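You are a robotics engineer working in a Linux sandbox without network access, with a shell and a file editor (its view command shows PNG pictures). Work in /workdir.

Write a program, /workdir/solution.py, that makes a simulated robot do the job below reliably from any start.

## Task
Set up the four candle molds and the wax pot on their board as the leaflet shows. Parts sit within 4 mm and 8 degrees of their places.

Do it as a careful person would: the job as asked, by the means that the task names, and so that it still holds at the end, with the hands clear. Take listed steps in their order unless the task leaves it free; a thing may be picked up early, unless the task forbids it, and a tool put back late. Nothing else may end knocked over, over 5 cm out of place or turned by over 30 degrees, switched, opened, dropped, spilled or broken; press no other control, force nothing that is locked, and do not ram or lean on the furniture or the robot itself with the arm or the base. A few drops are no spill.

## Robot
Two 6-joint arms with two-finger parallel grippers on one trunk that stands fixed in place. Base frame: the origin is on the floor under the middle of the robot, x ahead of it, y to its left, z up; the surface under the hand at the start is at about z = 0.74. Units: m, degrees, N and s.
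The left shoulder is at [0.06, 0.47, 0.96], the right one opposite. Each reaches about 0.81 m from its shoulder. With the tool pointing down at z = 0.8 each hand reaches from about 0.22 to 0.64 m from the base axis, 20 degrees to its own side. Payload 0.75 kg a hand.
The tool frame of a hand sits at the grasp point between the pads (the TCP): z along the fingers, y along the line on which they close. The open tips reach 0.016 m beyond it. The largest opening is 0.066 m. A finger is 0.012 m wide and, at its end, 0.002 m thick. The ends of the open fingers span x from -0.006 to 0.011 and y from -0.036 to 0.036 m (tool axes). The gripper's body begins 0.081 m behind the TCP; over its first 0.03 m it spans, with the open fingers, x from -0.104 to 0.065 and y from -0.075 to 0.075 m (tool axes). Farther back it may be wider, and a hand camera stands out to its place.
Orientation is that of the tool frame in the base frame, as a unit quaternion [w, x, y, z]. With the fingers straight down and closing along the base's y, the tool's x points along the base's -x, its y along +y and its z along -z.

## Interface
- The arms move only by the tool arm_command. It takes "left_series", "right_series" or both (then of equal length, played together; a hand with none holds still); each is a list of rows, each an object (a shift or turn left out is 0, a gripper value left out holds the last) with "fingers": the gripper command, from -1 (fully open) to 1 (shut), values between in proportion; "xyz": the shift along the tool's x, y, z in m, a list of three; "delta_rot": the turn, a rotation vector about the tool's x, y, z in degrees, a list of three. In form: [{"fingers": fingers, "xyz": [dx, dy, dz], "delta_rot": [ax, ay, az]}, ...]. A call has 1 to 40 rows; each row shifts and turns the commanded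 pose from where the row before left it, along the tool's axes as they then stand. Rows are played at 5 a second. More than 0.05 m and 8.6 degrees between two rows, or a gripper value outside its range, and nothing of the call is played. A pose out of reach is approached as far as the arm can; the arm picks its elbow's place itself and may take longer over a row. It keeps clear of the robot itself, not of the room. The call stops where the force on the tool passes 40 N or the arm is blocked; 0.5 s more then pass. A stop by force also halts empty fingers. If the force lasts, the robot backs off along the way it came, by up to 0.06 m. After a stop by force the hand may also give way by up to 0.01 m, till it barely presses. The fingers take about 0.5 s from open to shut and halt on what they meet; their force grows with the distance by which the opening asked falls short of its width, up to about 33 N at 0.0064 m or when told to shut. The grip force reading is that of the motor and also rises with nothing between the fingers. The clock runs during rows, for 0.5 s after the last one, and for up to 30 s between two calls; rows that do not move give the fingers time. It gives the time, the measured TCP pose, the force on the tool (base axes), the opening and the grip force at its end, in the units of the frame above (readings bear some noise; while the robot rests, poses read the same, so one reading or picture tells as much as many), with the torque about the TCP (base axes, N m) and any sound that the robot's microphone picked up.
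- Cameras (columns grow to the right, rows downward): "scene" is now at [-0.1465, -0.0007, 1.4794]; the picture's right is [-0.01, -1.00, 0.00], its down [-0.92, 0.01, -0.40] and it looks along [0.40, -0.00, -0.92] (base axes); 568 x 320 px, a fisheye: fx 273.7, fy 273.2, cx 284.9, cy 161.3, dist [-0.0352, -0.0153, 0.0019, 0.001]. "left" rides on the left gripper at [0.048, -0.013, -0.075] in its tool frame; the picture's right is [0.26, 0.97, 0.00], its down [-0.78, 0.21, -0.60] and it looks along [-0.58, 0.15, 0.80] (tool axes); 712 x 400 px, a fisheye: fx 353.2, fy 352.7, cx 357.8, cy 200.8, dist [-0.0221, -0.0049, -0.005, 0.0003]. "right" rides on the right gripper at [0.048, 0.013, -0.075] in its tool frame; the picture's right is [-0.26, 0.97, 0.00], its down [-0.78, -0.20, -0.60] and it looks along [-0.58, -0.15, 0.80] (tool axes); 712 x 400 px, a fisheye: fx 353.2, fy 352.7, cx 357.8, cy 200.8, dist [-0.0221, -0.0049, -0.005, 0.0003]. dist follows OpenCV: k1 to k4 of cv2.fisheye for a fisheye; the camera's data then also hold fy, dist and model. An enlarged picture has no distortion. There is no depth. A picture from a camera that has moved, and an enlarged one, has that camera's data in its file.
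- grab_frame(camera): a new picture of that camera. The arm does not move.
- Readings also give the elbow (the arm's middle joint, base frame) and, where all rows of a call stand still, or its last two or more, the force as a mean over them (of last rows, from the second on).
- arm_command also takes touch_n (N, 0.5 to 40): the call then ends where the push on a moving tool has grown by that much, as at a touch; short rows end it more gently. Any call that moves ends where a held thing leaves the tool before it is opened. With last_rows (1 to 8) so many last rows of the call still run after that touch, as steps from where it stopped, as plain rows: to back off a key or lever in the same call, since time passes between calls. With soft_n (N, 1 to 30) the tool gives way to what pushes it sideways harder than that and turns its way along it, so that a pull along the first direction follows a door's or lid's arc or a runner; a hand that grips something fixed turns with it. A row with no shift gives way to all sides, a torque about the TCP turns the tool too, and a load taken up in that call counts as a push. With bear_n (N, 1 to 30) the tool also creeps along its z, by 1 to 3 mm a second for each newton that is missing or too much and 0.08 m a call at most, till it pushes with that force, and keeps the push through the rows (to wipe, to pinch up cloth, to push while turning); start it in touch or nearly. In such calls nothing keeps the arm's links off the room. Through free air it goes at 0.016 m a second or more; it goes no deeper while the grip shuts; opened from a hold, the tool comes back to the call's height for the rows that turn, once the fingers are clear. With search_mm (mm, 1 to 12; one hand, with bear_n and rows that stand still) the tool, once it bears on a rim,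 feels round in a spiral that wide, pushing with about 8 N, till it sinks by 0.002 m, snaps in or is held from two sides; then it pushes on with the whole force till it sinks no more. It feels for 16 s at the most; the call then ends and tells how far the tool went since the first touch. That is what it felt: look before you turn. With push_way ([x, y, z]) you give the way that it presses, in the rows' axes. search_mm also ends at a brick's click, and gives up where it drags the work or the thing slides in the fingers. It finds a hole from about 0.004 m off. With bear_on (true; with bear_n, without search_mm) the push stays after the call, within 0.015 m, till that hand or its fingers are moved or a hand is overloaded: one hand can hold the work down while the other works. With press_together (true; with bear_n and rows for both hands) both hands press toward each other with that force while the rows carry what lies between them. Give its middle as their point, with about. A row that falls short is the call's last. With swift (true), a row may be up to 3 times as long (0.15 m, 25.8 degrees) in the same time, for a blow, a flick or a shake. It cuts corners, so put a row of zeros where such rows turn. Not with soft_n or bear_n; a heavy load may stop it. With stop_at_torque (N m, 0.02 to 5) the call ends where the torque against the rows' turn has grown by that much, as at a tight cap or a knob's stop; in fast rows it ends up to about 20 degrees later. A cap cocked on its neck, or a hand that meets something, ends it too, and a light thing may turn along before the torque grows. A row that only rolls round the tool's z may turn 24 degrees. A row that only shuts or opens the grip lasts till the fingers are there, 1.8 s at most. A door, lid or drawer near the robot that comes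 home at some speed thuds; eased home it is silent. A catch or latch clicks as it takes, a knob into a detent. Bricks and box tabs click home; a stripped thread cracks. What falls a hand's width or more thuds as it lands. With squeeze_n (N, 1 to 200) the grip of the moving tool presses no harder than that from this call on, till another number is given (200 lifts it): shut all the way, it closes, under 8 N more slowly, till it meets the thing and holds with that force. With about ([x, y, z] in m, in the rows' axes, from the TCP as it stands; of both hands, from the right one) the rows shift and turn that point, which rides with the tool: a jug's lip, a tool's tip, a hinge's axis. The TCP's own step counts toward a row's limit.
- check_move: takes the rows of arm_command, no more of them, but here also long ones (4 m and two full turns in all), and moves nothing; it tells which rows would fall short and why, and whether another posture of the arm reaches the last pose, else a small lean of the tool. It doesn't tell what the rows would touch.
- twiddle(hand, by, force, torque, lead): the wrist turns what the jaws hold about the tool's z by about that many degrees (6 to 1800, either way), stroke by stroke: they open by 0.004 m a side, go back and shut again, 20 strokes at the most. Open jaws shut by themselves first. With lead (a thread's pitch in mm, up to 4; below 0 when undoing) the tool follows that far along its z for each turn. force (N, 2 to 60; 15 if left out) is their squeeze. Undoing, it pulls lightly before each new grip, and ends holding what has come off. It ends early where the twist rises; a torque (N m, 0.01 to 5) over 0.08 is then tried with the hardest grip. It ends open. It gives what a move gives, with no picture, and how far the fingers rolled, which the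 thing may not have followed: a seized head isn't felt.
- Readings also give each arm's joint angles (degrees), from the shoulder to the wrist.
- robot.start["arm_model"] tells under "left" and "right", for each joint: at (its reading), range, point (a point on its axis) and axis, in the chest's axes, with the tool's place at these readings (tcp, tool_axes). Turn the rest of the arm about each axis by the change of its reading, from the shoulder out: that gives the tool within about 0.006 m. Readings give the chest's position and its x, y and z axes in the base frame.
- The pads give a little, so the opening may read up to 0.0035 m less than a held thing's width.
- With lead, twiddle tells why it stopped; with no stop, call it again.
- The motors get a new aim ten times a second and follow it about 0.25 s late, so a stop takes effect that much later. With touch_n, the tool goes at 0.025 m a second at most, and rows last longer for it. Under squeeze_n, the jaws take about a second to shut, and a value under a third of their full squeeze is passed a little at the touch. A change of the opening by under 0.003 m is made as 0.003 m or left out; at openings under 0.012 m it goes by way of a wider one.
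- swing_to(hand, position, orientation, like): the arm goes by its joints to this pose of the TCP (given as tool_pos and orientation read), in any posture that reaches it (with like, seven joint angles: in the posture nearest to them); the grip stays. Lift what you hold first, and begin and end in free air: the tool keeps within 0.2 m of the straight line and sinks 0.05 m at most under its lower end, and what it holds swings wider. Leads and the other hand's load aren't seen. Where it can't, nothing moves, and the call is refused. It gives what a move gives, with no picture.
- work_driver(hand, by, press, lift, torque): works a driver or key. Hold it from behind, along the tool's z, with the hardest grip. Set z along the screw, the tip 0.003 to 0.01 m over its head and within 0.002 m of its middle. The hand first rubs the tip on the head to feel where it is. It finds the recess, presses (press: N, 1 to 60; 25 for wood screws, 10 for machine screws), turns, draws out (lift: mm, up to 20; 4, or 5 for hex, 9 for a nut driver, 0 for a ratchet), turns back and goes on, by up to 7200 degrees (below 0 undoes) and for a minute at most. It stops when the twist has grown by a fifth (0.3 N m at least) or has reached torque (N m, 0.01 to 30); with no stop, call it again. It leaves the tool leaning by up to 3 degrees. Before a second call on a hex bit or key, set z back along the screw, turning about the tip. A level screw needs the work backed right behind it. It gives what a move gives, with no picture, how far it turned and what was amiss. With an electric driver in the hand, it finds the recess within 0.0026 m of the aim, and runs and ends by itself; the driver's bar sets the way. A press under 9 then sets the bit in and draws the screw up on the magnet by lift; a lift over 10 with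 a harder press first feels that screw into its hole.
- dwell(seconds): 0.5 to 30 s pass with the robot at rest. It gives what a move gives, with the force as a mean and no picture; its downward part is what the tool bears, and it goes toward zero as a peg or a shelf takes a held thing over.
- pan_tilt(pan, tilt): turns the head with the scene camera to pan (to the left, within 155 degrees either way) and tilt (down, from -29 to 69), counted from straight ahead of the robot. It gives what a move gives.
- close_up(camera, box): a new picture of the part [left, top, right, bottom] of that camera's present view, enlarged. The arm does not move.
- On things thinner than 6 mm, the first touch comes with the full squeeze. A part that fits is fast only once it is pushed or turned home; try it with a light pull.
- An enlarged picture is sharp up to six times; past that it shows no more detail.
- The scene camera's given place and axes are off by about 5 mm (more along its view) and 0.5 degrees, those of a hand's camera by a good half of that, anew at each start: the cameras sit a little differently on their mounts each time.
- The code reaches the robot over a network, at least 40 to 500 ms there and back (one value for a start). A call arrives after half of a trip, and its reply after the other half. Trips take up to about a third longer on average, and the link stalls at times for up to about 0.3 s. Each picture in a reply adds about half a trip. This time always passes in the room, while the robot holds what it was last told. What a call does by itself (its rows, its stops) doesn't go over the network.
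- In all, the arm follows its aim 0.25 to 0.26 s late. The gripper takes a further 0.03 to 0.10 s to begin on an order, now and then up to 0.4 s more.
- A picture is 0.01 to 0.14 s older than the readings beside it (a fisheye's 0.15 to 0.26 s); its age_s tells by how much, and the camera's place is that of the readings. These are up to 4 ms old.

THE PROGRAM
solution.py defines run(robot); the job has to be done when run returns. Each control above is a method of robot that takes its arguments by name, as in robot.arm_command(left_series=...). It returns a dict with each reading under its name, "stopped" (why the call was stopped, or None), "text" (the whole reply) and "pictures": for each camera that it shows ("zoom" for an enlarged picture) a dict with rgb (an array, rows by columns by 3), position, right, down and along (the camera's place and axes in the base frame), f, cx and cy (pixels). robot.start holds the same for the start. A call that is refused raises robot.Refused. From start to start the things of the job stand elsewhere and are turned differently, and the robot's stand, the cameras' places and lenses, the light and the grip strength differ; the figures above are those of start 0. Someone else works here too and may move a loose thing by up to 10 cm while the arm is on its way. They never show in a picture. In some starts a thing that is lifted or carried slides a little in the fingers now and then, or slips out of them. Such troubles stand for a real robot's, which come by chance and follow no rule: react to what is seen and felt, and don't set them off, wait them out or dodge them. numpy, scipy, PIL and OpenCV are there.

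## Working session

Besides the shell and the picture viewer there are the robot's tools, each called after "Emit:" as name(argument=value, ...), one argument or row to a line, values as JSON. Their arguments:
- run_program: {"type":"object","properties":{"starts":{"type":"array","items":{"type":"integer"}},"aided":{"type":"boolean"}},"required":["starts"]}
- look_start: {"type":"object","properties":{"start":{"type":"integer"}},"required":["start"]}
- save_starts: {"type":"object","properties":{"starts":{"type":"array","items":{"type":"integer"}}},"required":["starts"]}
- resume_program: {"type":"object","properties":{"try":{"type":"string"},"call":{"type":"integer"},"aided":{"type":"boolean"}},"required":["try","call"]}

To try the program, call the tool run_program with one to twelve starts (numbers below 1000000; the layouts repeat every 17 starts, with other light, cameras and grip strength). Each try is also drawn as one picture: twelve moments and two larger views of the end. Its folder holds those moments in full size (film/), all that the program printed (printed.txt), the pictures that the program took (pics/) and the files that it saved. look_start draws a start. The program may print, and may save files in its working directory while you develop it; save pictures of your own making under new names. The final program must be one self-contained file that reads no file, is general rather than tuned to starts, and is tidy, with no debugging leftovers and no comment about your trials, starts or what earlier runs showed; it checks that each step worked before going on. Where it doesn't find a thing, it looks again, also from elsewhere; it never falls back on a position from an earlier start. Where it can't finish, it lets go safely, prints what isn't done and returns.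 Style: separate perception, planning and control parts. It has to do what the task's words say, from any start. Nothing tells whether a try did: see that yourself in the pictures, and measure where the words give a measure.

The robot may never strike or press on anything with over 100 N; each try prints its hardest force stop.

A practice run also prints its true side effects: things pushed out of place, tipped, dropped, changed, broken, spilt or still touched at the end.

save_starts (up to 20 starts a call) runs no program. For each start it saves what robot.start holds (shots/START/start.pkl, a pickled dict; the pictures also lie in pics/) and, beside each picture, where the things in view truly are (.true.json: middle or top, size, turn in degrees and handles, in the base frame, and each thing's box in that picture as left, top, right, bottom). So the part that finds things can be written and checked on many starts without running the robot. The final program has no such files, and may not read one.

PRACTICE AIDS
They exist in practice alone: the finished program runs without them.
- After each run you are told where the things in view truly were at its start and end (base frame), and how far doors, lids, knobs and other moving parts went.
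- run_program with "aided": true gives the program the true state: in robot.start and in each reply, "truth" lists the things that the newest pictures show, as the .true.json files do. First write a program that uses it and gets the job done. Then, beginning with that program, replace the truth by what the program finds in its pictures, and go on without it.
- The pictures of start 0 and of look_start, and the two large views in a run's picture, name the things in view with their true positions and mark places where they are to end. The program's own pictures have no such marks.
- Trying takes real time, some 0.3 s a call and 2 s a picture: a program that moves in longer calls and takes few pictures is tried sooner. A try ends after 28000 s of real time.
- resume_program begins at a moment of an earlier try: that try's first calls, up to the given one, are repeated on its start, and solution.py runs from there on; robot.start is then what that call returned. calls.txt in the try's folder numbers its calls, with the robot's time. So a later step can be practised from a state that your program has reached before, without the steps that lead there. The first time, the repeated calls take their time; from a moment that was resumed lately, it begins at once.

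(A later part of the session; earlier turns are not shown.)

View /workdir/view/a.png

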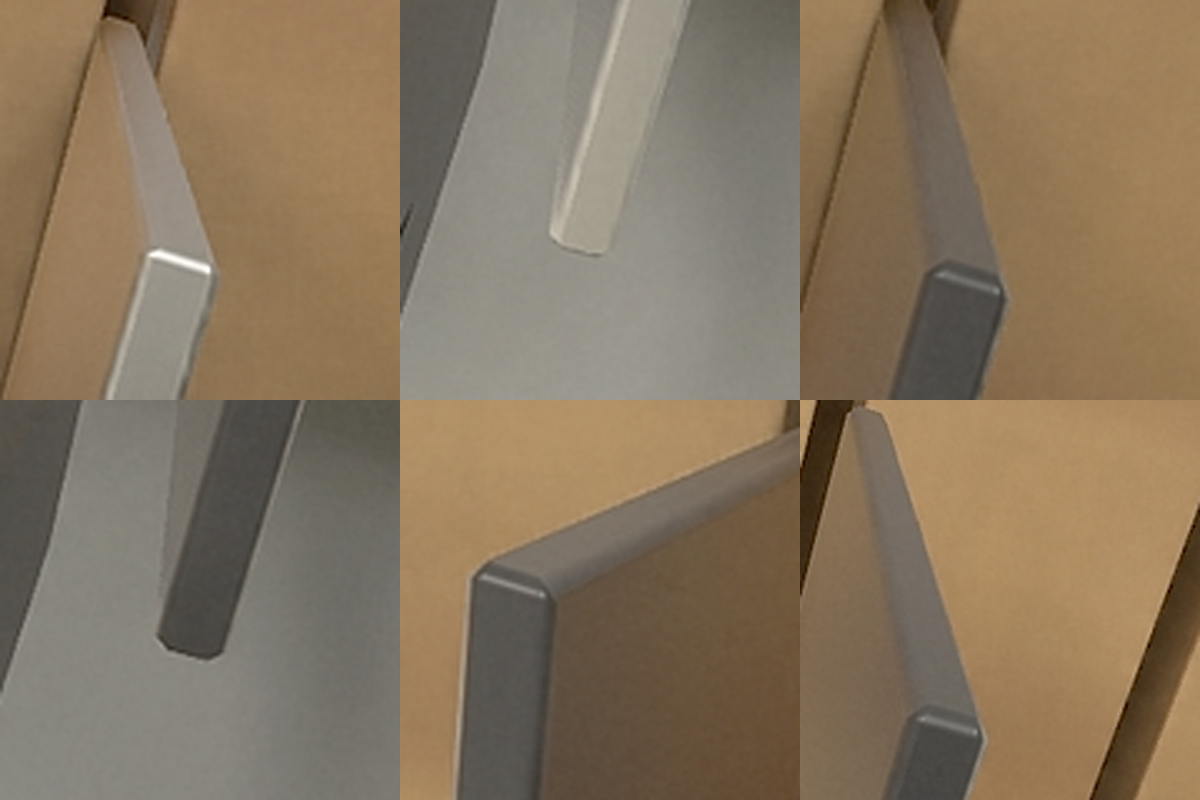

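```bash
cd /workdir; wc -l src/*; cat src/00_head.py src/10_geometry.py src/20_shape.py
```

```text
   19 src/00_head.py
   98 src/10_geometry.py
  121 src/20_shape.py
  107 src/21_models.py
   99 src/22_kinds.py
  332 src/30_view.py
   98 src/31_search.py
  191 src/32_eyes.py
  117 src/40_kin.py
  262 src/50_plan.py
  135 src/60_control.py
  179 src/70_job.py
 1758 total
"""Sets up the candle mold set on its board, step by step as its leaflet shows.

Perception fits edge models of the parts to enlarged camera pictures and learns how far the arms' readings are off.
Planning picks a hand and a grasp that reach and clear both ends of each move, with a hand-over where one arm can't.
Control steers the soft arms by their joint readings and sets the parts down under the eye of the cameras.
Lengths are in metres; a pose is a 4 x 4 matrix; a part's own frame has its origin in the middle of its foot.
"""
import itertools
from dataclasses import dataclass
from functools import cached_property, lru_cache

import cv2
import numpy as np
from scipy.spatial import ConvexHull, KDTree
from scipy.spatial.transform import Rotation

MM = 0.001
DEG = np.pi / 180
TABLE_Z = 0.74
# ======================================================================================================================
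# Geometry
# ======================================================================================================================


def rotation(vector):
    return cv2.Rodrigues(np.array(vector, float))[0]


def pose(xyz=(0, 0, 0), turn=(0, 0, 0)):
    """The pose at xyz, turned by a rotation vector or matrix."""
    result = np.eye(4)
    result[:3, :3] = turn if np.ndim(turn) == 2 else rotation(turn)
    result[:3, 3] = xyz
    return result


def upright(x, y, z, yaw=0.0):
    return pose((x, y, z), (0, 0, yaw))


def inverse(frame):
    return pose(-frame[:3, :3].T @ frame[:3, 3], frame[:3, :3].T)


def carry(frame, points):
    return np.asarray(points) @ frame[:3, :3].T + frame[:3, 3]


def shifted(frame, xyz):
    """The pose moved along the base's axes."""
    return pose(xyz) @ frame


def raised(frame, height):
    return shifted(frame, (0, 0, height))


def nudged(frame, step):
    """The pose moved by a shift and a rotation vector in its own axes."""
    return frame @ pose(step[:3], step[3:])


def step_between(start, end):
    """The step that nudges start into end."""
    change = inverse(start) @ end
    return np.concatenate([change[:3, 3], Rotation.from_matrix(change[:3, :3]).as_rotvec()])


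def apart(first, second):
    """Distance and angle between two poses."""
    step = step_between(first, second)
    return np.linalg.norm(step[:3]), np.linalg.norm(step[3:])


def yaw_of(frame):
    return np.arctan2(frame[1, 0], frame[0, 0])


def lean_of(frame):
    return np.arccos(np.clip(frame[2, 2], -1, 1))


def wrapped(angle, period=2 * np.pi):
    return (angle + period / 2) % period - period / 2


def unit(vectors):
    return vectors / (np.linalg.norm(vectors, axis=-1, keepdims=True) + 1e-12)


def spread(shift, turn):
    """Standard deviations of a pose, from millimetres and degrees (one value or three of each)."""
    return np.concatenate([np.ones(3) * shift * MM, np.ones(3) * turn * DEG])


class Convex:
    """A convex solid, kept as its bounding planes."""

    def __init__(self, corners):
        hull = ConvexHull(corners)
        planes = hull.equations[np.unique(hull.equations.round(6), axis=0, return_index=True)[1]]
        self.normals, self.offsets = planes[:, :3], planes[:, 3]
        self.corners = np.asarray(corners, float)[hull.vertices]
        self.faces = np.asarray(corners, float)[hull.simplices]

    def distance(self, points):
        """How far the points lie outside; near corners this is less than the true distance."""
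        return (self.normals @ np.atleast_2d(points).T + self.offsets[:, None]).max(axis=0)

    def hides(self, eye, points, margin):
        """Which lines of sight from the eye to the points enter the solid, grown by the margin."""
        at_eye = self.normals @ eye + self.offsets - margin
        rate = self.normals @ (points - eye).T
        crossing = -at_eye[:, None] / np.where(np.abs(rate) < 1e-12, 1e-12, rate)
        enters = np.where(rate < 0, crossing, 0).max(axis=0)
        leaves = np.where(rate >= 0, crossing, 1).min(axis=0)
        return (enters > 0) & (enters < np.minimum(leaves, 1))
# ======================================================================================================================
# Models of the things (their measures are in millimetres)
# ======================================================================================================================


class Shape:
    """The edges that a camera can see on a thing, and the solids that make it up."""

    def __init__(self, colour=None, spacing=1.5):
        self.colour, self.spacing = colour, spacing
        self.points, self.tangents = np.zeros((0, 3)), np.zeros((0, 3))
        self.rounds, self.solids = np.zeros((0, 8)), []

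    def samples(self, points, tangents):
        self.points = np.vstack([self.points, points * MM])
        self.tangents = np.vstack([self.tangents, unit(np.broadcast_to(tangents, points.shape))])
        return self

    def line(self, start, end):
        start, end = np.array(start, float), np.array(end, float)
        length = np.linalg.norm(end - start)
        inset = min(0.25, 1.2 / length)
        fractions = np.linspace(inset, 1 - inset, max(3, round(length / self.spacing)))
        return self.samples(start + fractions[:, None] * (end - start), end - start)

    def loop(self, corners):
        for start, end in zip(corners, np.roll(corners, -1, axis=0)):
            self.line(start, end)
        return self

    def rectangle(self, half_x, half_y, z, x=0.0, y=0.0):
        return self.loop([(x + i * half_x, y + j * half_y, z) for i, j in QUADRANTS])

    def circle(self, radius, z, x=0.0):
        angles = np.linspace(0, 2 * np.pi, max(16, round(2 * np.pi * radius / self.spacing)), endpoint=False)
        cos, sin, zero = np.cos(angles), np.sin(angles), 0 * angles
        return self.samples(np.c_[x + radius * cos, radius * sin, zero + z], np.c_[-sin, cos, zero])

    def solid(self, corners):
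        self.solids.append(Convex(np.array(corners, float) * MM))
        return self

    def block(self, half_x, half_y, low, high, x=0.0, y=0.0):
        return self.solid([(x + i * half_x, y + j * half_y, z) for i, j in QUADRANTS for z in (low, high)])

    def uprights(self, half_x, half_y, low, high, x=0.0, y=0.0):
        for i, j in QUADRANTS:
            self.line((x + i * half_x, y + j * half_y, low), (x + i * half_x, y + j * half_y, high))
        return self

    def box(self, half_x, half_y, low, high, x=0.0, y=0.0):
        self.rectangle(half_x, half_y, low, x, y).rectangle(half_x, half_y, high, x, y)
        return self.uprights(half_x, half_y, low, high, x, y).block(half_x, half_y, low, high, x, y)

    def rod(self, start, end, radius, end_radius=None):
        """A round solid, whose two outline edges depend on where it is seen from."""
        start, end, end_radius = np.array(start, float), np.array(end, float), end_radius or radius
        length, axis = np.linalg.norm(end - start), unit(end - start)
        flare = (end_radius - radius) / length
        for way in np.arange(1.5, length - 1.4, self.spacing):
            self.rounds = np.vstack([self.rounds, (*(start + way * axis) * MM, *axis, (radius + way * flare) * MM, flare)])
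        across = np.linalg.svd(axis[None])[2][1:]
        angles = np.linspace(0, 2 * np.pi, 24 if radius > 5 else 8, endpoint=False)
        ring = np.c_[np.cos(angles), np.sin(angles)] @ across
        return self.solid(np.vstack([start + radius * ring, end + end_radius * ring]))

    def cylinder(self, radius, low, high, top_radius=None):
        self.circle(radius, low).circle(top_radius or radius, high)
        return self.rod((0, 0, low), (0, 0, high), radius, top_radius)

    def edges(self, eye, most=10 ** 4):
        """Points and tangents of the edges that the thing doesn't hide itself from an eye in its frame."""
        centres, axes, radii, flares = np.split(self.rounds, (3, 6, 7), axis=1)
        along = ((eye - centres) * axes).sum(axis=1, keepdims=True)
        out = eye - centres - along * axes
        cos = np.clip((radii + flares * along) / (np.linalg.norm(out, axis=1, keepdims=True) + 1e-9), -1, 1)
        points, tangents, sideways = [self.points], [self.tangents], np.abs(cos[:, 0]) < 0.95
        for side in (-1, 1):
            radial = cos * unit(out) + side * np.sqrt(1 - cos ** 2) * np.cross(axes, unit(out))
            points.append((centres + radii * radial)[sideways])
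            tangents.append(unit(axes + flares * radial)[sideways])
        every = sum(map(len, points)) // most + 1
        points, tangents = np.vstack(points)[::every], np.vstack(tangents)[::every]
        seen = ~self.hides(eye, points, -0.15 * MM)
        return points[seen], tangents[seen]

    def hides(self, eye, points, margin):
        hidden = np.zeros(len(points), bool)
        for solid in self.solids:
            hidden |= solid.hides(eye, points, margin)
        return hidden

    def distance(self, points):
        return np.min([solid.distance(points) for solid in self.solids], axis=0)

    @cached_property
    def corners(self):
        return np.vstack([solid.corners for solid in self.solids])

    @cached_property
    def size(self):
        return np.ptp(self.corners, axis=0)

    @cached_property
    def middle(self):
        return (self.corners.min(axis=0) + self.corners.max(axis=0)) / 2

    @cached_property
    def skin(self):
        """Points all over the surface, some millimetres apart."""
        stride = np.clip(self.size.max() / 20, 3 * MM, 10 * MM)
        points = [self.corners, self.points]
        for face in np.vstack([solid.faces for solid in self.solids]):
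            count = int(np.linalg.norm(face - np.roll(face, 1, axis=0), axis=1).max() / stride) + 1
            i, j = np.tril_indices(count + 1)
            points.append(np.c_[count - i, i - j, j] @ face / count)
        points = np.vstack(points)
        return points[np.unique((points / stride).round(), axis=0, return_index=True)[1]]


QUADRANTS = ((1, 1), (-1, 1), (-1, -1), (1, -1))
```

```bash
cd /workdir; cat src/21_models.py src/22_kinds.py
```

```text
# Hue range in degrees and saturation range, after white balance on the table.
COLOURS = {"wood": ((15, 48), (0.25, 1)), "green": ((80, 160), (0.12, 1)), "red": ((-15, 18), (0.45, 1)),
           "blue": ((190, 235), (0.3, 1)), "brass": ((32, 58), (0.4, 1)), "brown": ((5, 38), (0.2, 1))}

BOARD_TOP, BOARD_FLOOR = 28, 8
PILLAR_X, POCKET_XS, POT_X = -150, (-62, 6, 74), 152
RACK_SLOTS = (-63, -21, 21, 63)
FINGER_TIP = np.array([2.5, 0, 16]) * MM


def board_shape():
    shape = Shape("wood", 2.5).rectangle(200, 50, BOARD_TOP).rectangle(200, 50, 2).block(200, 50, 0, BOARD_TOP - 1.2)
    shape.spacing = 1.8
    shape.rectangle(30.6, 30.6, BOARD_TOP, PILLAR_X).rectangle(29.6, 29.6, BOARD_TOP - 1, PILLAR_X)
    shape.rectangle(24.95, 24.95, BOARD_TOP - 0.3, PILLAR_X)
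    for side in (-1, 1):
        shape.rectangle(5.55, 20, BOARD_TOP + 0.15, PILLAR_X + side * 38.5)
    for x in POCKET_XS:
        shape.circle(22.1, BOARD_TOP, x)
    return shape.circle(28.4, BOARD_TOP, POT_X)


def rack_shape():
    shape, ends = Shape("wood", 2.0), [-99] + [y + side * 2.5 for y in RACK_SLOTS for side in (-1, 1)] + [81]
    for low, high in zip(ends[::2], ends[1::2]):
        shape.rectangle(37.5, (high - low) / 2, 23, 0, (high + low) / 2)
    return shape.rectangle(37.5, 90, 0, 0, -9).uprights(37.5, 90, 0, 23, 0, -9).block(37.5, 90, 0, 22.5, 0, -9)


def leaflet_shape():
    sheet = [(0, -211, 0), (0, 211, 0), (150, 211, 260), (150, -211, 260)]
    return Shape(None, 6).loop(sheet).solid(sheet + [(150, -211, 0), (150, 211, 0)])


def with_funnel(shape, top):
    return shape.rectangle(5.3, 5.3, top).rectangle(2.5, 2.5, top - 2.8)


def seal_shape():
    return with_funnel(Shape("red", 1.2).box(24.6, 24.6, 0, 15).rectangle(23.6, 23.6, 16), 16)


def collar_shape():
    shape = Shape("green", 1.5).rectangle(34.5, 34.5, 0).rectangle(34.5, 34.5, 14).uprights(34.5, 34.5, 0, 14)
    shape.rectangle(23.5, 23.5, 14)
    for side in (-1, 1):
        shape.block(34.5, 5.5, 0, 14, 0, side * 29).block(5.5, 34.5, 0, 14, side * 29, 0)
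    for i, j in QUADRANTS:
        for half_x, half_y, x, y in ((5, 2, i * 29.5, j * 10.5), (2, 5, j * 10.5, i * 29.5)):
            shape.rectangle(half_x, half_y, 23.3, x, y).uprights(half_x, half_y, 14, 23.3, x, y)
            shape.block(half_x, half_y, 14, 23.3, x, y)
    return shape


def beam_shape(colour, half):
    """The bridge or a wick bar: a beam on two low feet, with a hole for the pin."""
    shape = Shape(colour, 1.2).rectangle(half, 8, 18).uprights(half, 8, 0, 18).block(half, 8, 4, 18)
    for side in (-1, 1):
        shape.line((5 - half, side * 8, 4), (half - 5, side * 8, 4))
        shape.rectangle(2.5, 8, 0, side * (half - 2.5)).block(2.5, 8, 0, 5, side * (half - 2.5))
    return with_funnel(shape, 18)


def long_pin_shape():
    return Shape(None, 1.2).rod((0, 0, 0), (0, 0, 99), 2).cylinder(7, 99, 113).circle(5, 115)


def short_pin_shape():
    return Shape("brass", 1.2).cylinder(17, 0, 2).rod((0, 0, 2), (0, 0, 79), 2).circle(2, 79)


def with_handle(shape):
    bends = ((27, 0, 65.4), (47.6, 0, 64.5), (47.6, 0, 35.4), (27, 0, 31.2))
    for start, end in zip(bends, bends[1:]):
        shape.rod(start, end, 2.6)
    return shape


def finger_edges(width):
    """The outline of both fingers as the hand's own camera sees them when they are wide open."""
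    shape = Shape(None, 1.0)
    for side in (-1, 1):
        gap, mirror = np.array([0, width / MM / 2, 0]), np.array([1, side, 1])
        for start, end in (((7.4, 0, 16), (-2.4, 0, 16)), ((-2.4, 0, 16), (-18.1, 4.35, -28)),
                           ((7.4, 2.28, 16), (14.8, 17.7, -20))):
            shape.line((gap + start) * mirror, (gap + end) * mirror)
    return shape


@lru_cache(maxsize=None)
def fingers_shape(width):
    blade = [(x, y, 16) for x in (-2.4, 7.4) for y in (0, 2.3)] + [(x, y, -41) for x in (-23, 19.5) for y in (5.3, 26.5)]
    root = [(x, y, z) for x, z in ((-23, -41), (20, -40), (28, -46), (28, -56), (21, -76), (-28, -76), (-28, -56))
            for y in (5, 27)]
    shape = Shape()
    for side, piece in itertools.product((-1, 1), (blade, root)):
        shape.solid((np.array(piece) + (0, width / MM / 2, 0)) * (1, side, 1))
    return shape


@lru_cache(maxsize=None)
def hand_shape(width):
    """The fingers at an opening, and with a little to spare the rail, the camera, the motor and the wrist."""
    shape = Shape()
    shape.solids += fingers_shape(width).solids
    shape.block(35, 81, -116, -72).block(21, 34, -104, -62, 50)
    return shape.block(47, 32, -154, -87, -63).block(40, 40, -239, -112)
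DOWN = pose(turn=np.diag([-1.0, 1.0, -1.0]))
WIDEST = 66 * MM


@dataclass(eq=False)
class Grip:
    """A way to hold a part: the tool's pose in the part's frame, the width held and the opening to come and go with."""
    tool: np.ndarray
    width: float
    opening: float
    cost: float


def grips(centre, width, across=0, tilts=range(-45, 46, 5), slants=(0,), cost=0.0):
    """Grips with the fingertips on both sides of a centre, closing along the part's y turned by across degrees.

    The hand is tilted about the line on which it closes, and perhaps slanted a little out of that line.
    """
    opening = min(WIDEST, (width + 14) * MM)
    return [Grip(pose(np.array(centre) * MM, (0, 0, (across + flip) * DEG)) @ DOWN @ pose(turn=(slant * DEG, 0, 0))
                 @ pose(turn=(0, tilt * DEG, 0)) @ pose(-FINGER_TIP), width * MM, opening, cost + (slant / 4) ** 2)
            for flip, tilt, slant in itertools.product((0, 180), tilts, slants)]


@dataclass(eq=False)
class Kind:
    """A kind of thing. It looks the same so many times in a turn as it has folds; a round one has none."""
    name: str
    shape: Shape
    folds: int
    grips: list = ()
    stands: bool = True

    def __post_init__(self):
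        self.grips = [grip for grip in self.grips if
                      hand_shape(round(grip.opening, 3)).distance(carry(inverse(grip.tool), self.shape.skin)).min() > 2 * MM]

    def alike(self, where):
        """The poses in which the thing looks as it does in this one."""
        count = self.folds or 24
        return np.array([where @ pose(turn=(0, 0, 2 * np.pi * i / count)) for i in range(count)])


def panel(name, width):
    steep = range(-70, 71, 10)
    by_faces = grips((0, 0, 87), 4) + grips((16, 0, 62), 4, tilts=steep, cost=3)
    by_edges = grips((0, 0, 90), width, 90, cost=2) + grips((0, 0, 62), width, 90, steep, cost=4)
    return Kind(name, Shape().box(width / 2, 2, 0, 100), 2, by_faces + by_edges, False)


BOARD = Kind("board", board_shape(), 1)
RACK = Kind("rack", rack_shape(), 1)
BLOCK = Kind("pin block", Shape("wood").box(22, 22, 0, 30), 4)
LEAFLET = Kind("leaflet", leaflet_shape(), 1)
SEAL = Kind("floor seal", seal_shape(), 4, grips((0, 0, 8), 49.2))
WIDE_PANEL, NARROW_PANEL = panel("wide panel", 59), panel("narrow panel", 49)
COLLAR = Kind("collar", collar_shape(), 4, grips((29.5, 0, 18.5), 25, tilts=range(-35, 36, 5)))
BRIDGE = Kind("bridge", beam_shape("green", 40), 2, grips((0, 0, 11), 16, slants=(0, -6, 6, -11, 11)))
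LONG_PIN = Kind("long wick pin", long_pin_shape(), 0,
                grips((0, 0, 106), 14) + grips((0, 0, 86), 4, tilts=range(-80, 81, 10), cost=3), False)
MOLD = Kind("votive mold", Shape().cylinder(20.6, 0.5, 50, 23).circle(20.1, 50), 0, grips((0, 0, 38), 45))
SHORT_PIN = Kind("short wick pin", short_pin_shape(), 0, grips((0, 0, 68), 4))
BAR = Kind("wick bar", beam_shape("brown", 29), 2, grips((0, 0, 11), 16) + grips((0, 0, 11), 58, 90, cost=2))
POT = Kind("wax pot", with_handle(Shape("blue").cylinder(27.4, 1.3, 74).circle(24.3, 74)), 1,
           grips((0, 0, 58), 54.8) + grips((0, 0, 58), 54.8, 30, cost=0.5) + grips((0, 0, 58), 54.8, -30, cost=0.5))
HANDLE, POT_BODY = with_handle(Shape("blue", 1.0)), Shape().cylinder(27.4, 0, 74)


@dataclass(eq=False)
class Place:
    """Where a part belongs in the board's frame.

    The gates are the heights above that seat at which it enters something on its way down, each with the places
    of the parts that it has to fit there.
    """
    kind: Kind
    seat: np.ndarray
    gates: dict


def leaflet_steps():
    """The places of all parts, in the leaflet's order."""
    def add(kind, x, y, z, yaw, gates):
        places.append(Place(kind, upright(x * MM, y * MM, z * MM, yaw * DEG), {h * MM: on for h, on in gates.items()}))
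        return places[-1]

    places = []
    seal = add(SEAL, PILLAR_X, 0, BOARD_TOP, 0, {6: []})
    wide = [add(WIDE_PANEL, PILLAR_X, y, BOARD_FLOOR, 0, {36: [seal], 20: []}) for y in (27.3, -27.3)]
    narrow = [add(NARROW_PANEL, PILLAR_X + x, 0, BOARD_FLOOR, 90, {100: wide, 36: [seal], 20: []}) for x in (27.3, -27.3)]
    collar = add(COLLAR, PILLAR_X, 0, 98, 0, {10: wide + narrow})
    bridge = add(BRIDGE, PILLAR_X, 0, 108, 0, {13: [collar]})
    add(LONG_PIN, PILLAR_X, 0, 34, 0, {92: [bridge], 10: []})
    molds = [add(MOLD, x, 0, BOARD_FLOOR, 0, {20: []}) for x in POCKET_XS]
    pins = [add(SHORT_PIN, x, 0, 12, 0, {46: [mold]}) for x, mold in zip(POCKET_XS, molds)]
    for x, mold, pin in zip(POCKET_XS, molds, pins):
        add(BAR, x, 0, 54, 90, {38: [pin], 4: [mold]})
    add(POT, POT_X, 0, BOARD_FLOOR, 0, {20: []})
    return places
```

```bash
cd /workdir; cat src/30_view.py src/31_search.py
```

```text
# ======================================================================================================================
# Perception: pictures, and fitting models to them
# ======================================================================================================================

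FAINT = 3.0 ** 2


class View:
    """An enlarged picture, which has no distortion."""

    def __init__(self, picture, camera):
        self.camera = camera
        self.rgb = cv2.GaussianBlur(picture["rgb"].astype(np.float32), (0, 0), 0.9)
        self.size = np.array(self.rgb.shape[1::-1])
        self.focal, self.centre = float(picture["f"]), np.array([picture["cx"], picture["cy"]], np.float32)
        self.white = white_of(picture["rgb"])
        self.masks, self.fields = {}, {}

    def project(self, points):
        return points[..., :2] / np.maximum(points[..., 2:], 1e-4) * self.focal + self.centre

    def normals(self, points, tangents):
        """Unit normals in the picture of edges that are given in the camera's frame."""
        along = tangents[..., :2] * points[..., 2:] - points[..., :2] * tangents[..., 2:]
        return unit(np.stack([along[..., 1], -along[..., 0]], axis=-1))

    def contains(self, points, border=4):
        pixels = self.project(points)
        return (points[..., 2] > 0.01) & ((pixels > border) & (pixels < self.size - 1 - border)).all(axis=-1)

    def mask(self, colour):
        """Which pixels have one of the COLOURS."""
        if colour not in self.masks:
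            if "hsv" not in self.masks:
                self.masks["hsv"] = cv2.split(cv2.cvtColor(self.rgb / self.white / 255, cv2.COLOR_RGB2HSV))
            hue, saturation, value = self.masks["hsv"]
            hues, saturations = COLOURS[colour]
            self.masks[colour] = (((hue - hues[0]) % 360 <= hues[1] - hues[0]) & (value > 0.06)
                                  & (saturation >= saturations[0]) & (saturation <= saturations[1])).astype(np.uint8)
        return self.masks[colour]

    def near(self, colour):
        """1 on and just beside pixels of the colour, else 0."""
        if colour is None:
            return np.ones(self.rgb.shape[:2], np.float32)
        return cv2.dilate(self.mask(colour), np.ones((7, 7), np.uint8)).astype(np.float32)

    def edge_field(self, colour, blur):
        """Edge directions as doubled angles, weighted by contrast and blurred; at half the picture's size."""
        blur = max(0.6, round(blur) / 2)
        if (colour, blur) not in self.fields:
            small = cv2.resize(self.rgb, None, fx=0.5, fy=0.5, interpolation=cv2.INTER_AREA)
            dx, dy = (cv2.Sobel(small, cv2.CV_32F, *order) / 8 for order in ((1, 0), (0, 1)))
            xx, yy, xy = (dx * dx).sum(axis=2), (dy * dy).sum(axis=2), (dx * dy).sum(axis=2)
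            weight = self.near(colour)[::2, ::2] / (xx + yy + FAINT + 12 * np.median(xx + yy)) * max(1.0, blur)
            self.fields = {(colour, blur): cv2.GaussianBlur(np.dstack([xx - yy, 2 * xy]) * weight[..., None], (0, 0), blur)}
        return self.fields[colour, blur]

    def agreement(self, points, tangents, poses, colour, blur):
        """How well the picture's edges agree with a thing's, for each of many poses of it in the camera's frame."""
        every, edge_field, scores = len(points) // 150 + 1, self.edge_field(colour, blur), []
        points, tangents = (np.c_[array, np.full(len(array), last)][::every].T.astype(np.float32)
                            for array, last in ((points, 1), (tangents, 0)))
        lens = np.c_[np.diag([self.focal / 2, self.focal / 2, 0])[:, :2], np.r_[(self.centre - 0.5) / 2, 1]]
        for chunk in np.array_split(poses, len(poses) // 300 + 1):
            rows = np.ascontiguousarray((lens @ chunk[:, :3]).transpose(1, 0, 2), np.float32).reshape(-1, 4)
            (x, y, depth), (dx, dy, dz) = ((rows @ array).reshape(3, len(chunk), -1) for array in (points, tangents))
            depth = np.maximum(depth, 1e-4)
            x, y = x / depth, y / depth
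            dx, dy = dx - x * dz, dy - y * dz
            found = cv2.remap(edge_field, x, y, cv2.INTER_LINEAR)
            xx, yy = dx * dx, dy * dy
            matches = (found[..., 0] * (yy - xx) - found[..., 1] * 2 * dx * dy) / (xx + yy + 1e-6)
            scores.append(np.clip(matches, -0.2, 0.8).mean(axis=1))
        return np.concatenate(scores)

    def edges_across(self, pixels, normals, reach, colour):
        """Offsets and weights of the strongest edges on lines of the given reach through the pixels."""
        offsets = np.arange(-reach - 2, reach + 3)
        lines = pixels[:, None] + offsets[None, :, None] * normals[:, None]
        sideways = (normals[:, ::-1] * (1, -1))[:, None]
        profile = np.mean([sample(self.rgb, lines + k * sideways) for k in (-2.5, 0, 2.5)], axis=0)
        slope = np.linalg.norm(profile[:, 2:] - profile[:, :-2], axis=2) / 2
        before, here, after = slope[:, :-2], slope[:, 1:-1], slope[:, 2:]
        strength = np.where((here > before) & (here >= after) & (here > 1.3), here, 0)
        strength = strength * sample(self.near(colour), lines[:, 2:-2])
        exact = offsets[2:-2] + np.clip(0.5 * (before - after) / np.minimum(before - 2 * here + after, -1e-6), -1, 1)
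        best = np.argsort(-strength, axis=1)[:, :5]
        strength = np.take_along_axis(strength, best, axis=1)
        return np.take_along_axis(exact, best, axis=1), strength / (strength + 4.0)


def camera_pose(picture):
    axes = Rotation.from_matrix(np.column_stack([picture["right"], picture["down"], picture["along"]]))
    return pose(picture["position"], axes.as_matrix())


def sample(image, pixels):
    return cv2.remap(image, pixels.astype(np.float32), None, cv2.INTER_LINEAR, borderMode=cv2.BORDER_REPLICATE)


def white_of(rgb):
    """The colour cast of a picture, from its greyish pixels."""
    pixels = rgb[::4, ::4].reshape(-1, 3).astype(np.float32) + 1
    grey = pixels[(pixels.min(axis=1) > 0.8 * pixels.max(axis=1)) & (pixels.min(axis=1) > 70)]
    return np.median(grey / grey.mean(axis=1, keepdims=True), axis=0) if len(grey) > 200 else np.ones(3, np.float32)


class Lens:
    """The fisheye of one camera, for choosing the part of its view to enlarge."""

    def __init__(self, picture):
        self.matrix = np.array([[picture["f"], 0, picture["cx"]], [0, picture["fy"], picture["cy"]], [0, 0, 1]], float)
        self.distortion, self.size = np.array(picture["dist"], float), np.array(picture["rgb"].shape[1::-1])

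    def project(self, points):
        flat = points[:, :2] / np.maximum(points[:, 2:], 0.01)
        return cv2.fisheye.distortPoints(flat[None], self.matrix, self.distortion)[0]

    def contains(self, points):
        pixels = self.project(points)
        return ((pixels > 5) & (pixels < self.size - 5)).all(axis=1)

    def box_round(self, points, margin):
        """A square within the picture round points in the camera's frame, with a margin in pixels."""
        pixels = np.clip(self.project(points), 0, self.size)
        side = int(np.clip(np.ptp(pixels, axis=0).max() + 2 * margin, self.size[0] / 5, self.size[1]))
        left, top = np.clip((pixels.min(axis=0) + pixels.max(axis=0) - side) / 2, 0, self.size - side).astype(int)
        return [int(left), int(top), int(left) + side, int(top) + side]


class Body:
    """A camera or a thing. If it has a base, it keeps its local pose on that as the base moves."""

    def __init__(self, local, shape=None, base=None):
        self.local, self.shape, self.base = local, shape, base

    @property
    def pose(self):
        return self.base.pose @ self.local if self.base else self.local

    @pose.setter
    def pose(self, where):
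        self.local = inverse(self.base.pose) @ where if self.base else where

    def put_on(self, base):
        where, self.base = self.pose, base
        self.pose = where


class Doubt:
    """How far a body may be from its present pose: standard deviations along and about the axes of a pivot."""

    def __init__(self, body, pivot, deviations):
        self.hinge, self.pivot, self.deviations = inverse(body.pose) @ pivot, pivot, deviations

    def rows(self, body):
        """Weighted equations that draw the body back to where it was."""
        return (step_transfer(self.hinge) / self.deviations[:, None],
                step_between(body.pose @ self.hinge, self.pivot) / self.deviations)


def sliding(thing, shift, turn, tilt=0.05):
    """The doubt about a thing that may have slid by millimetres, and turned or tilted by degrees, where it stands."""
    return Doubt(thing, pose(thing.pose[:3, 3]), spread((shift, shift, 0.2), (tilt, tilt, turn)))


class Sighting:
    """The edges of one thing in one picture."""

    def __init__(self, view, thing, blockers=()):
        self.view, self.camera, self.thing, self.blockers = view, view.camera, thing, blockers
        self.pick_edges()

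    def relative(self):
        return inverse(self.camera.pose) @ self.thing.pose

    def pick_edges(self, most=420):
        """Takes the model's edge points that should be visible, spread evenly over their length in the picture."""
        relative = self.relative()
        points, tangents = self.thing.shape.edges(inverse(relative)[:3, 3])
        seen = carry(relative, points)
        lengths = np.linalg.norm(np.cross(seen, tangents @ relative[:3, :3].T), axis=1) / (seen ** 2).sum(axis=1)
        keep = np.flatnonzero(self.view.contains(seen))
        for other in self.blockers:
            if other is not self.thing and len(keep):
                into_other = inverse(other.pose)
                there = carry(into_other @ self.thing.pose, points[keep])
                keep = keep[~other.shape.hides(carry(into_other, self.camera.pose[:3, 3]), there, 0.6 * MM)]
        self.in_sight = lengths[keep].sum() / (lengths.sum() + 1e-9)
        if len(keep):
            spacing = max(np.percentile(lengths[keep], 70), lengths[keep].sum() / most)
            keep = keep[np.diff(np.cumsum(lengths[keep]) // spacing, prepend=-1) > 0]
        self.points, self.tangents = points[keep], tangents[keep]

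    def scale(self):
        """Pixels to the metre at the thing."""
        return self.view.focal / np.median(carry(self.relative(), self.points)[:, 2])

    def sweep(self, pivot, play, finest=0.5 * MM, tries=8000):
        """The motion of the thing, within its play along and about the pivot's axes, that best matches the picture.

        A coarse grid of motions is tried, then ever finer ones round the best few; a small motion wins a tie.
        """
        if len(self.points) < 12:
            return np.eye(4)
        at_pivot, seen_from = inverse(pivot) @ self.thing.pose, inverse(self.camera.pose) @ pivot
        points = carry(at_pivot, self.points)
        levers = np.r_[1, 1, 1, [np.linalg.norm(np.delete(points, axis, axis=1), axis=1).mean() + MM for axis in range(3)]]
        stride = finest
        while np.prod(2 * np.round(play * levers / stride) + 1) > tries:
            stride *= 1.1
        steps = grid(play, stride / levers)
        while True:
            scores = self.view.agreement(self.points, self.tangents, seen_from @ poses_of(steps) @ at_pivot,
                                         self.thing.shape.colour, stride * self.scale())
            scores -= 0.03 * ((steps / (play + 1e-9)) ** 2).sum(axis=1)
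            if stride <= finest:
                return pivot @ poses_of(steps[[scores.argmax()]])[0] @ inverse(pivot)
            best = peaks(steps * levers / stride, scores, 1.5, 14)
            stride *= 0.6
            steps = (steps[best, None] + grid(np.minimum(play, stride / levers), stride / levers)).reshape(-1, 6)

    def find(self, pivot, play):
        """Moves the thing, within its play along and about the pivot's axes, to where it is seen; gives the support."""
        doubt = Doubt(self.thing, pivot, play / 2.5 + spread(0.05, 0.02))
        self.pick_edges()
        self.thing.pose = self.sweep(pivot, play) @ self.thing.pose
        fit([self], {self.thing: doubt})
        return self.support()

    def agreement(self):
        if len(self.points) < 12:
            return 0.0
        return self.view.agreement(self.points, self.tangents, self.relative()[None], self.thing.shape.colour, 1)[0]

    def measure(self, reach):
        """Looks for edges within reach (in pixels) of where the model's edges fall."""
        relative = self.relative()
        seen = carry(relative, self.points)
        self.pixels = self.view.project(seen)
        self.normals = self.view.normals(seen, self.tangents @ relative[:3, :3].T)
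        self.offsets, self.weights = self.view.edges_across(self.pixels, self.normals, reach, self.thing.shape.colour)

    def misfit(self, tolerance):
        """For each model point the way to its likeliest edge, in pixels, and how far that match is trusted."""
        moved = ((self.view.project(carry(self.relative(), self.points)) - self.pixels) * self.normals).sum(axis=1)
        gaps = self.offsets - moved[:, None]
        trust = self.weights / (1 + (gaps / tolerance) ** 2) ** 2
        best = trust.argmax(axis=1)[:, None]
        return np.take_along_axis(gaps, best, axis=1)[:, 0], np.take_along_axis(trust, best, axis=1)[:, 0]

    def slopes(self):
        """How the edges move, in pixels, with a step of the camera and with a step of the thing."""
        relative = self.relative()
        seen = carry(relative, self.points)
        pull = np.c_[self.normals, -(self.normals * seen[:, :2]).sum(axis=1) / seen[:, 2]] * self.view.focal
        pull /= seen[:, 2:]
        local = pull @ relative[:3, :3]
        return -np.c_[pull, np.cross(seen, pull)], np.c_[local, np.cross(self.points, local)]

    def support(self):
        """The share of the model's visible edge points that lie on an edge of the picture."""
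        self.pick_edges()
        if len(self.points) < 12:
            return 0.0
        self.measure(4)
        limit = max(1.2, 0.3 * MM * self.scale())
        return float(((np.abs(self.offsets) < limit) & (self.weights > 0.3)).any(axis=1).mean())

    def merit(self):
        """How surely the thing is there, from 0 to 1. It counts against it where it is hidden."""
        return (self.support() + self.agreement()) / 2 * (1 + self.in_sight) / 2


def fit(sightings, doubts, reaches=(1 * MM, 0.6 * MM, 0.35 * MM)):
    """Moves the doubted bodies so that the models' edges meet those in the pictures; gives each one's covariance."""
    place = {body: slice(6 * i, 6 * i + 6) for i, body in enumerate(doubts)}
    for reach in reaches:
        for sighting in sightings:
            sighting.pick_edges()
        pixels = {sighting: max(1.5, reach * sighting.scale()) for sighting in sightings if len(sighting.points) >= 6}
        for sighting in pixels:
            sighting.measure(int(1.5 * pixels[sighting]) + 2)
        for tightness in (1.0, 0.8, 0.65, 0.5):
            rows, gaps = [], []
            for body, doubt in doubts.items():
                rows.append(np.zeros((6, 6 * len(doubts))))
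                rows[-1][:, place[body]], gap = doubt.rows(body)
                gaps.append(gap)
            for sighting in pixels:
                gap, trust = sighting.misfit(max(1.0, tightness * pixels[sighting]))
                weight = np.sqrt(trust * min(1.0, 60 / len(gap))) / max(1.5, 0.4 * MM * sighting.scale())
                rows.append(np.zeros((len(gap), 6 * len(doubts))))
                gaps.append(gap * weight)
                for body, slope in zip((sighting.camera, sighting.thing), sighting.slopes()):
                    if body in place:
                        rows[-1][:, place[body]] = slope * weight[:, None]
            rows = np.vstack(rows)
            covariance = np.linalg.inv(rows.T @ rows)
            step = covariance @ rows.T @ np.concatenate(gaps)
            for body in doubts:
                body.pose = nudged(body.pose, step[place[body]])
    return {body: covariance[place[body], place[body]] for body in doubts}


def step_transfer(relative):
    """Turns a small step of a frame into the step of another frame that rides on it at the relative pose."""
    back = relative[:3, :3].T
    lever = np.cross(relative[:3, 3], np.eye(3))
    return np.block([[back, back @ lever], [np.zeros((3, 3)), back]])


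def grid(ranges, strides):
    """All points on a grid within the ranges on both sides of zero."""
    axes = [np.arange(-count, count + 1) * stride for count, stride in zip(np.round(ranges / strides), strides)]
    return np.stack(np.meshgrid(*axes, indexing="ij"), axis=-1).reshape(-1, len(axes))


def poses_of(steps):
    poses = np.tile(np.eye(4), (len(steps), 1, 1))
    poses[:, :3, :3], poses[:, :3, 3] = Rotation.from_rotvec(steps[:, 3:]).as_matrix(), steps[:, :3]
    return poses


def peaks(points, scores, radius, count):
    """The indices of the points with the best scores, no two of them within the radius."""
    order, best = np.argsort(-scores)[:5000], []
    while len(order) and len(best) < count:
        best.append(order[0])
        order = order[np.linalg.norm(points[order] - points[order[0]], axis=1) > radius]
    return best
# ======================================================================================================================
# Perception: searching the table
# ======================================================================================================================

TABLE_LOW, TABLE_HIGH = np.array([0.2, -0.7]), np.array([0.85, 0.7])


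class Thing(Body):
    def __init__(self, kind, local, base=None):
        super().__init__(local, kind.shape, base)
        self.kind = kind

    def middle(self):
        return carry(self.pose, self.shape.middle)

    def corners(self):
        return carry(self.pose, self.shape.corners)

    def skin(self):
        return carry(self.pose, self.shape.skin)

    def distance(self, points):
        return self.shape.distance(carry(inverse(self.pose), points))

    def overlaps(self, other):
        return np.linalg.norm(self.middle() - other.middle()) < 24 * MM or other.distance(self.skin()).min() < -1.5 * MM


def likely_spots(view, shape, stride, known):
    """Points on the table that are free of known things and where the picture has the shape's colour nearby."""
    spots = np.stack(np.meshgrid(*map(np.arange, TABLE_LOW, TABLE_HIGH, (stride, stride))), axis=-1).reshape(-1, 2)
    spots = np.c_[spots, np.full(len(spots), TABLE_Z + min(shape.size[2] / 2, 12 * MM))]
    seen = carry(inverse(view.camera.pose), spots)
    keep, radius = view.contains(seen), shape.size[:2].min() / 2
    if shape.colour:
        to_colour = cv2.distanceTransform(1 - cv2.medianBlur(view.mask(shape.colour), 3), cv2.DIST_L2, 3)
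        x, y = np.clip(view.project(seen), 0, view.size - 1).astype(int).T
        keep &= to_colour[y, x] * seen[:, 2] / view.focal < 0.7 * radius + stride
    spots = spots[keep]
    for other in known:
        spots = spots[other.distance(spots) > min(0.7 * radius, 12 * MM)]
    return spots[:, :2]


def rough_poses(view, kind, rest, stride, known):
    """Poses of a thing, resting as given, on a grid over the table, and their agreement with the picture."""
    camera, shape, poses, scores = view.camera, kind.shape, [np.zeros((0, 4, 4))], [np.zeros(0)]
    spots, into_camera = likely_spots(view, shape, stride, known), inverse(camera.pose)
    cells, cell_of = np.unique((spots / (50 * stride)).round(), axis=0, return_inverse=True)
    folds = kind.folds if lean_of(rest) < 0.1 else 1
    turns = int(4 * shape.size.max() / 2 / stride / folds) if folds else 1
    for cell in range(len(cells)):
        here = spots[cell_of.ravel() == cell]
        blur = 0.7 * stride * view.focal / np.linalg.norm(np.r_[here.mean(axis=0), TABLE_Z] - camera.pose[:3, 3])
        for yaw in np.arange(turns) * 2 * np.pi / turns / max(folds, 1):
            typical = upright(*here.mean(axis=0), TABLE_Z, yaw) @ rest
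            tried = np.tile(typical, (len(here), 1, 1))
            tried[:, :2, 3] += here - here.mean(axis=0)
            edges = shape.edges(carry(inverse(typical), camera.pose[:3, 3]), 150)
            agreement = view.agreement(*edges, into_camera @ tried, shape.colour, blur)
            best = np.argsort(-agreement)[:30]
            poses.append(tried[best])
            scores.append(agreement[best])
    return np.vstack(poses), np.concatenate(scores)


def turn_handle(view, pot):
    """Turns a pot about its axis to where its handle is seen."""
    def seen(turned):
        handle = Sighting(view, Body(turned, HANDLE), [Body(turned, POT_BODY)])
        return (handle.support() - 0.3) * len(handle.points)

    pot.pose = max((nudged(pot.pose, (0, 0, 0, 0, 0, turn * DEG)) for turn in range(0, 360, 4)), key=seen)


def search(views, kind, count, known, rests=(np.eye(4),)):
    """Up to count things of a kind that rest on the table apart from the known ones, each with its merit."""
    stride, guesses, found = np.clip(kind.shape.size.max() / 22, 3 * MM, 12 * MM), [], []
    for view, rest in itertools.product(views, rests):
        poses, scores = rough_poses(view, kind, rest, stride, known)
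        for _ in range(2 * count + 3 if len(scores) else 0):
            best = poses[scores.argmax()]
            guesses.append((scores.max(), view, Thing(kind, best)))
            turned = np.abs(poses[:, :3, :3] - best[:3, :3]).max(axis=(1, 2)) > 0.5
            scores[(np.linalg.norm(poses[:, :3, 3] - best[:3, 3], axis=1) < 4 * stride) & ~turned] = 0
    for _, view, thing in sorted(guesses, key=lambda guess: -guess[0])[:3 * count + 4]:
        sighting = Sighting(view, thing, known)
        fit([sighting], {thing: sliding(thing, 2 * stride / MM, 10)}, (stride, 0.6 * stride, 0.4 * stride))
        found.append((sighting.merit(), sighting))
    chosen = {}
    for merit, sighting in sorted(found, key=lambda pair: -pair[0]):
        thing = sighting.thing
        if len(chosen) < count and not any(thing.overlaps(other) for other in [*known, *chosen]):
            if kind is POT:
                turn_handle(sighting.view, thing)
                fit([sighting], {thing: sliding(thing, 1, 5)})
            chosen[thing] = merit
    return chosen
```

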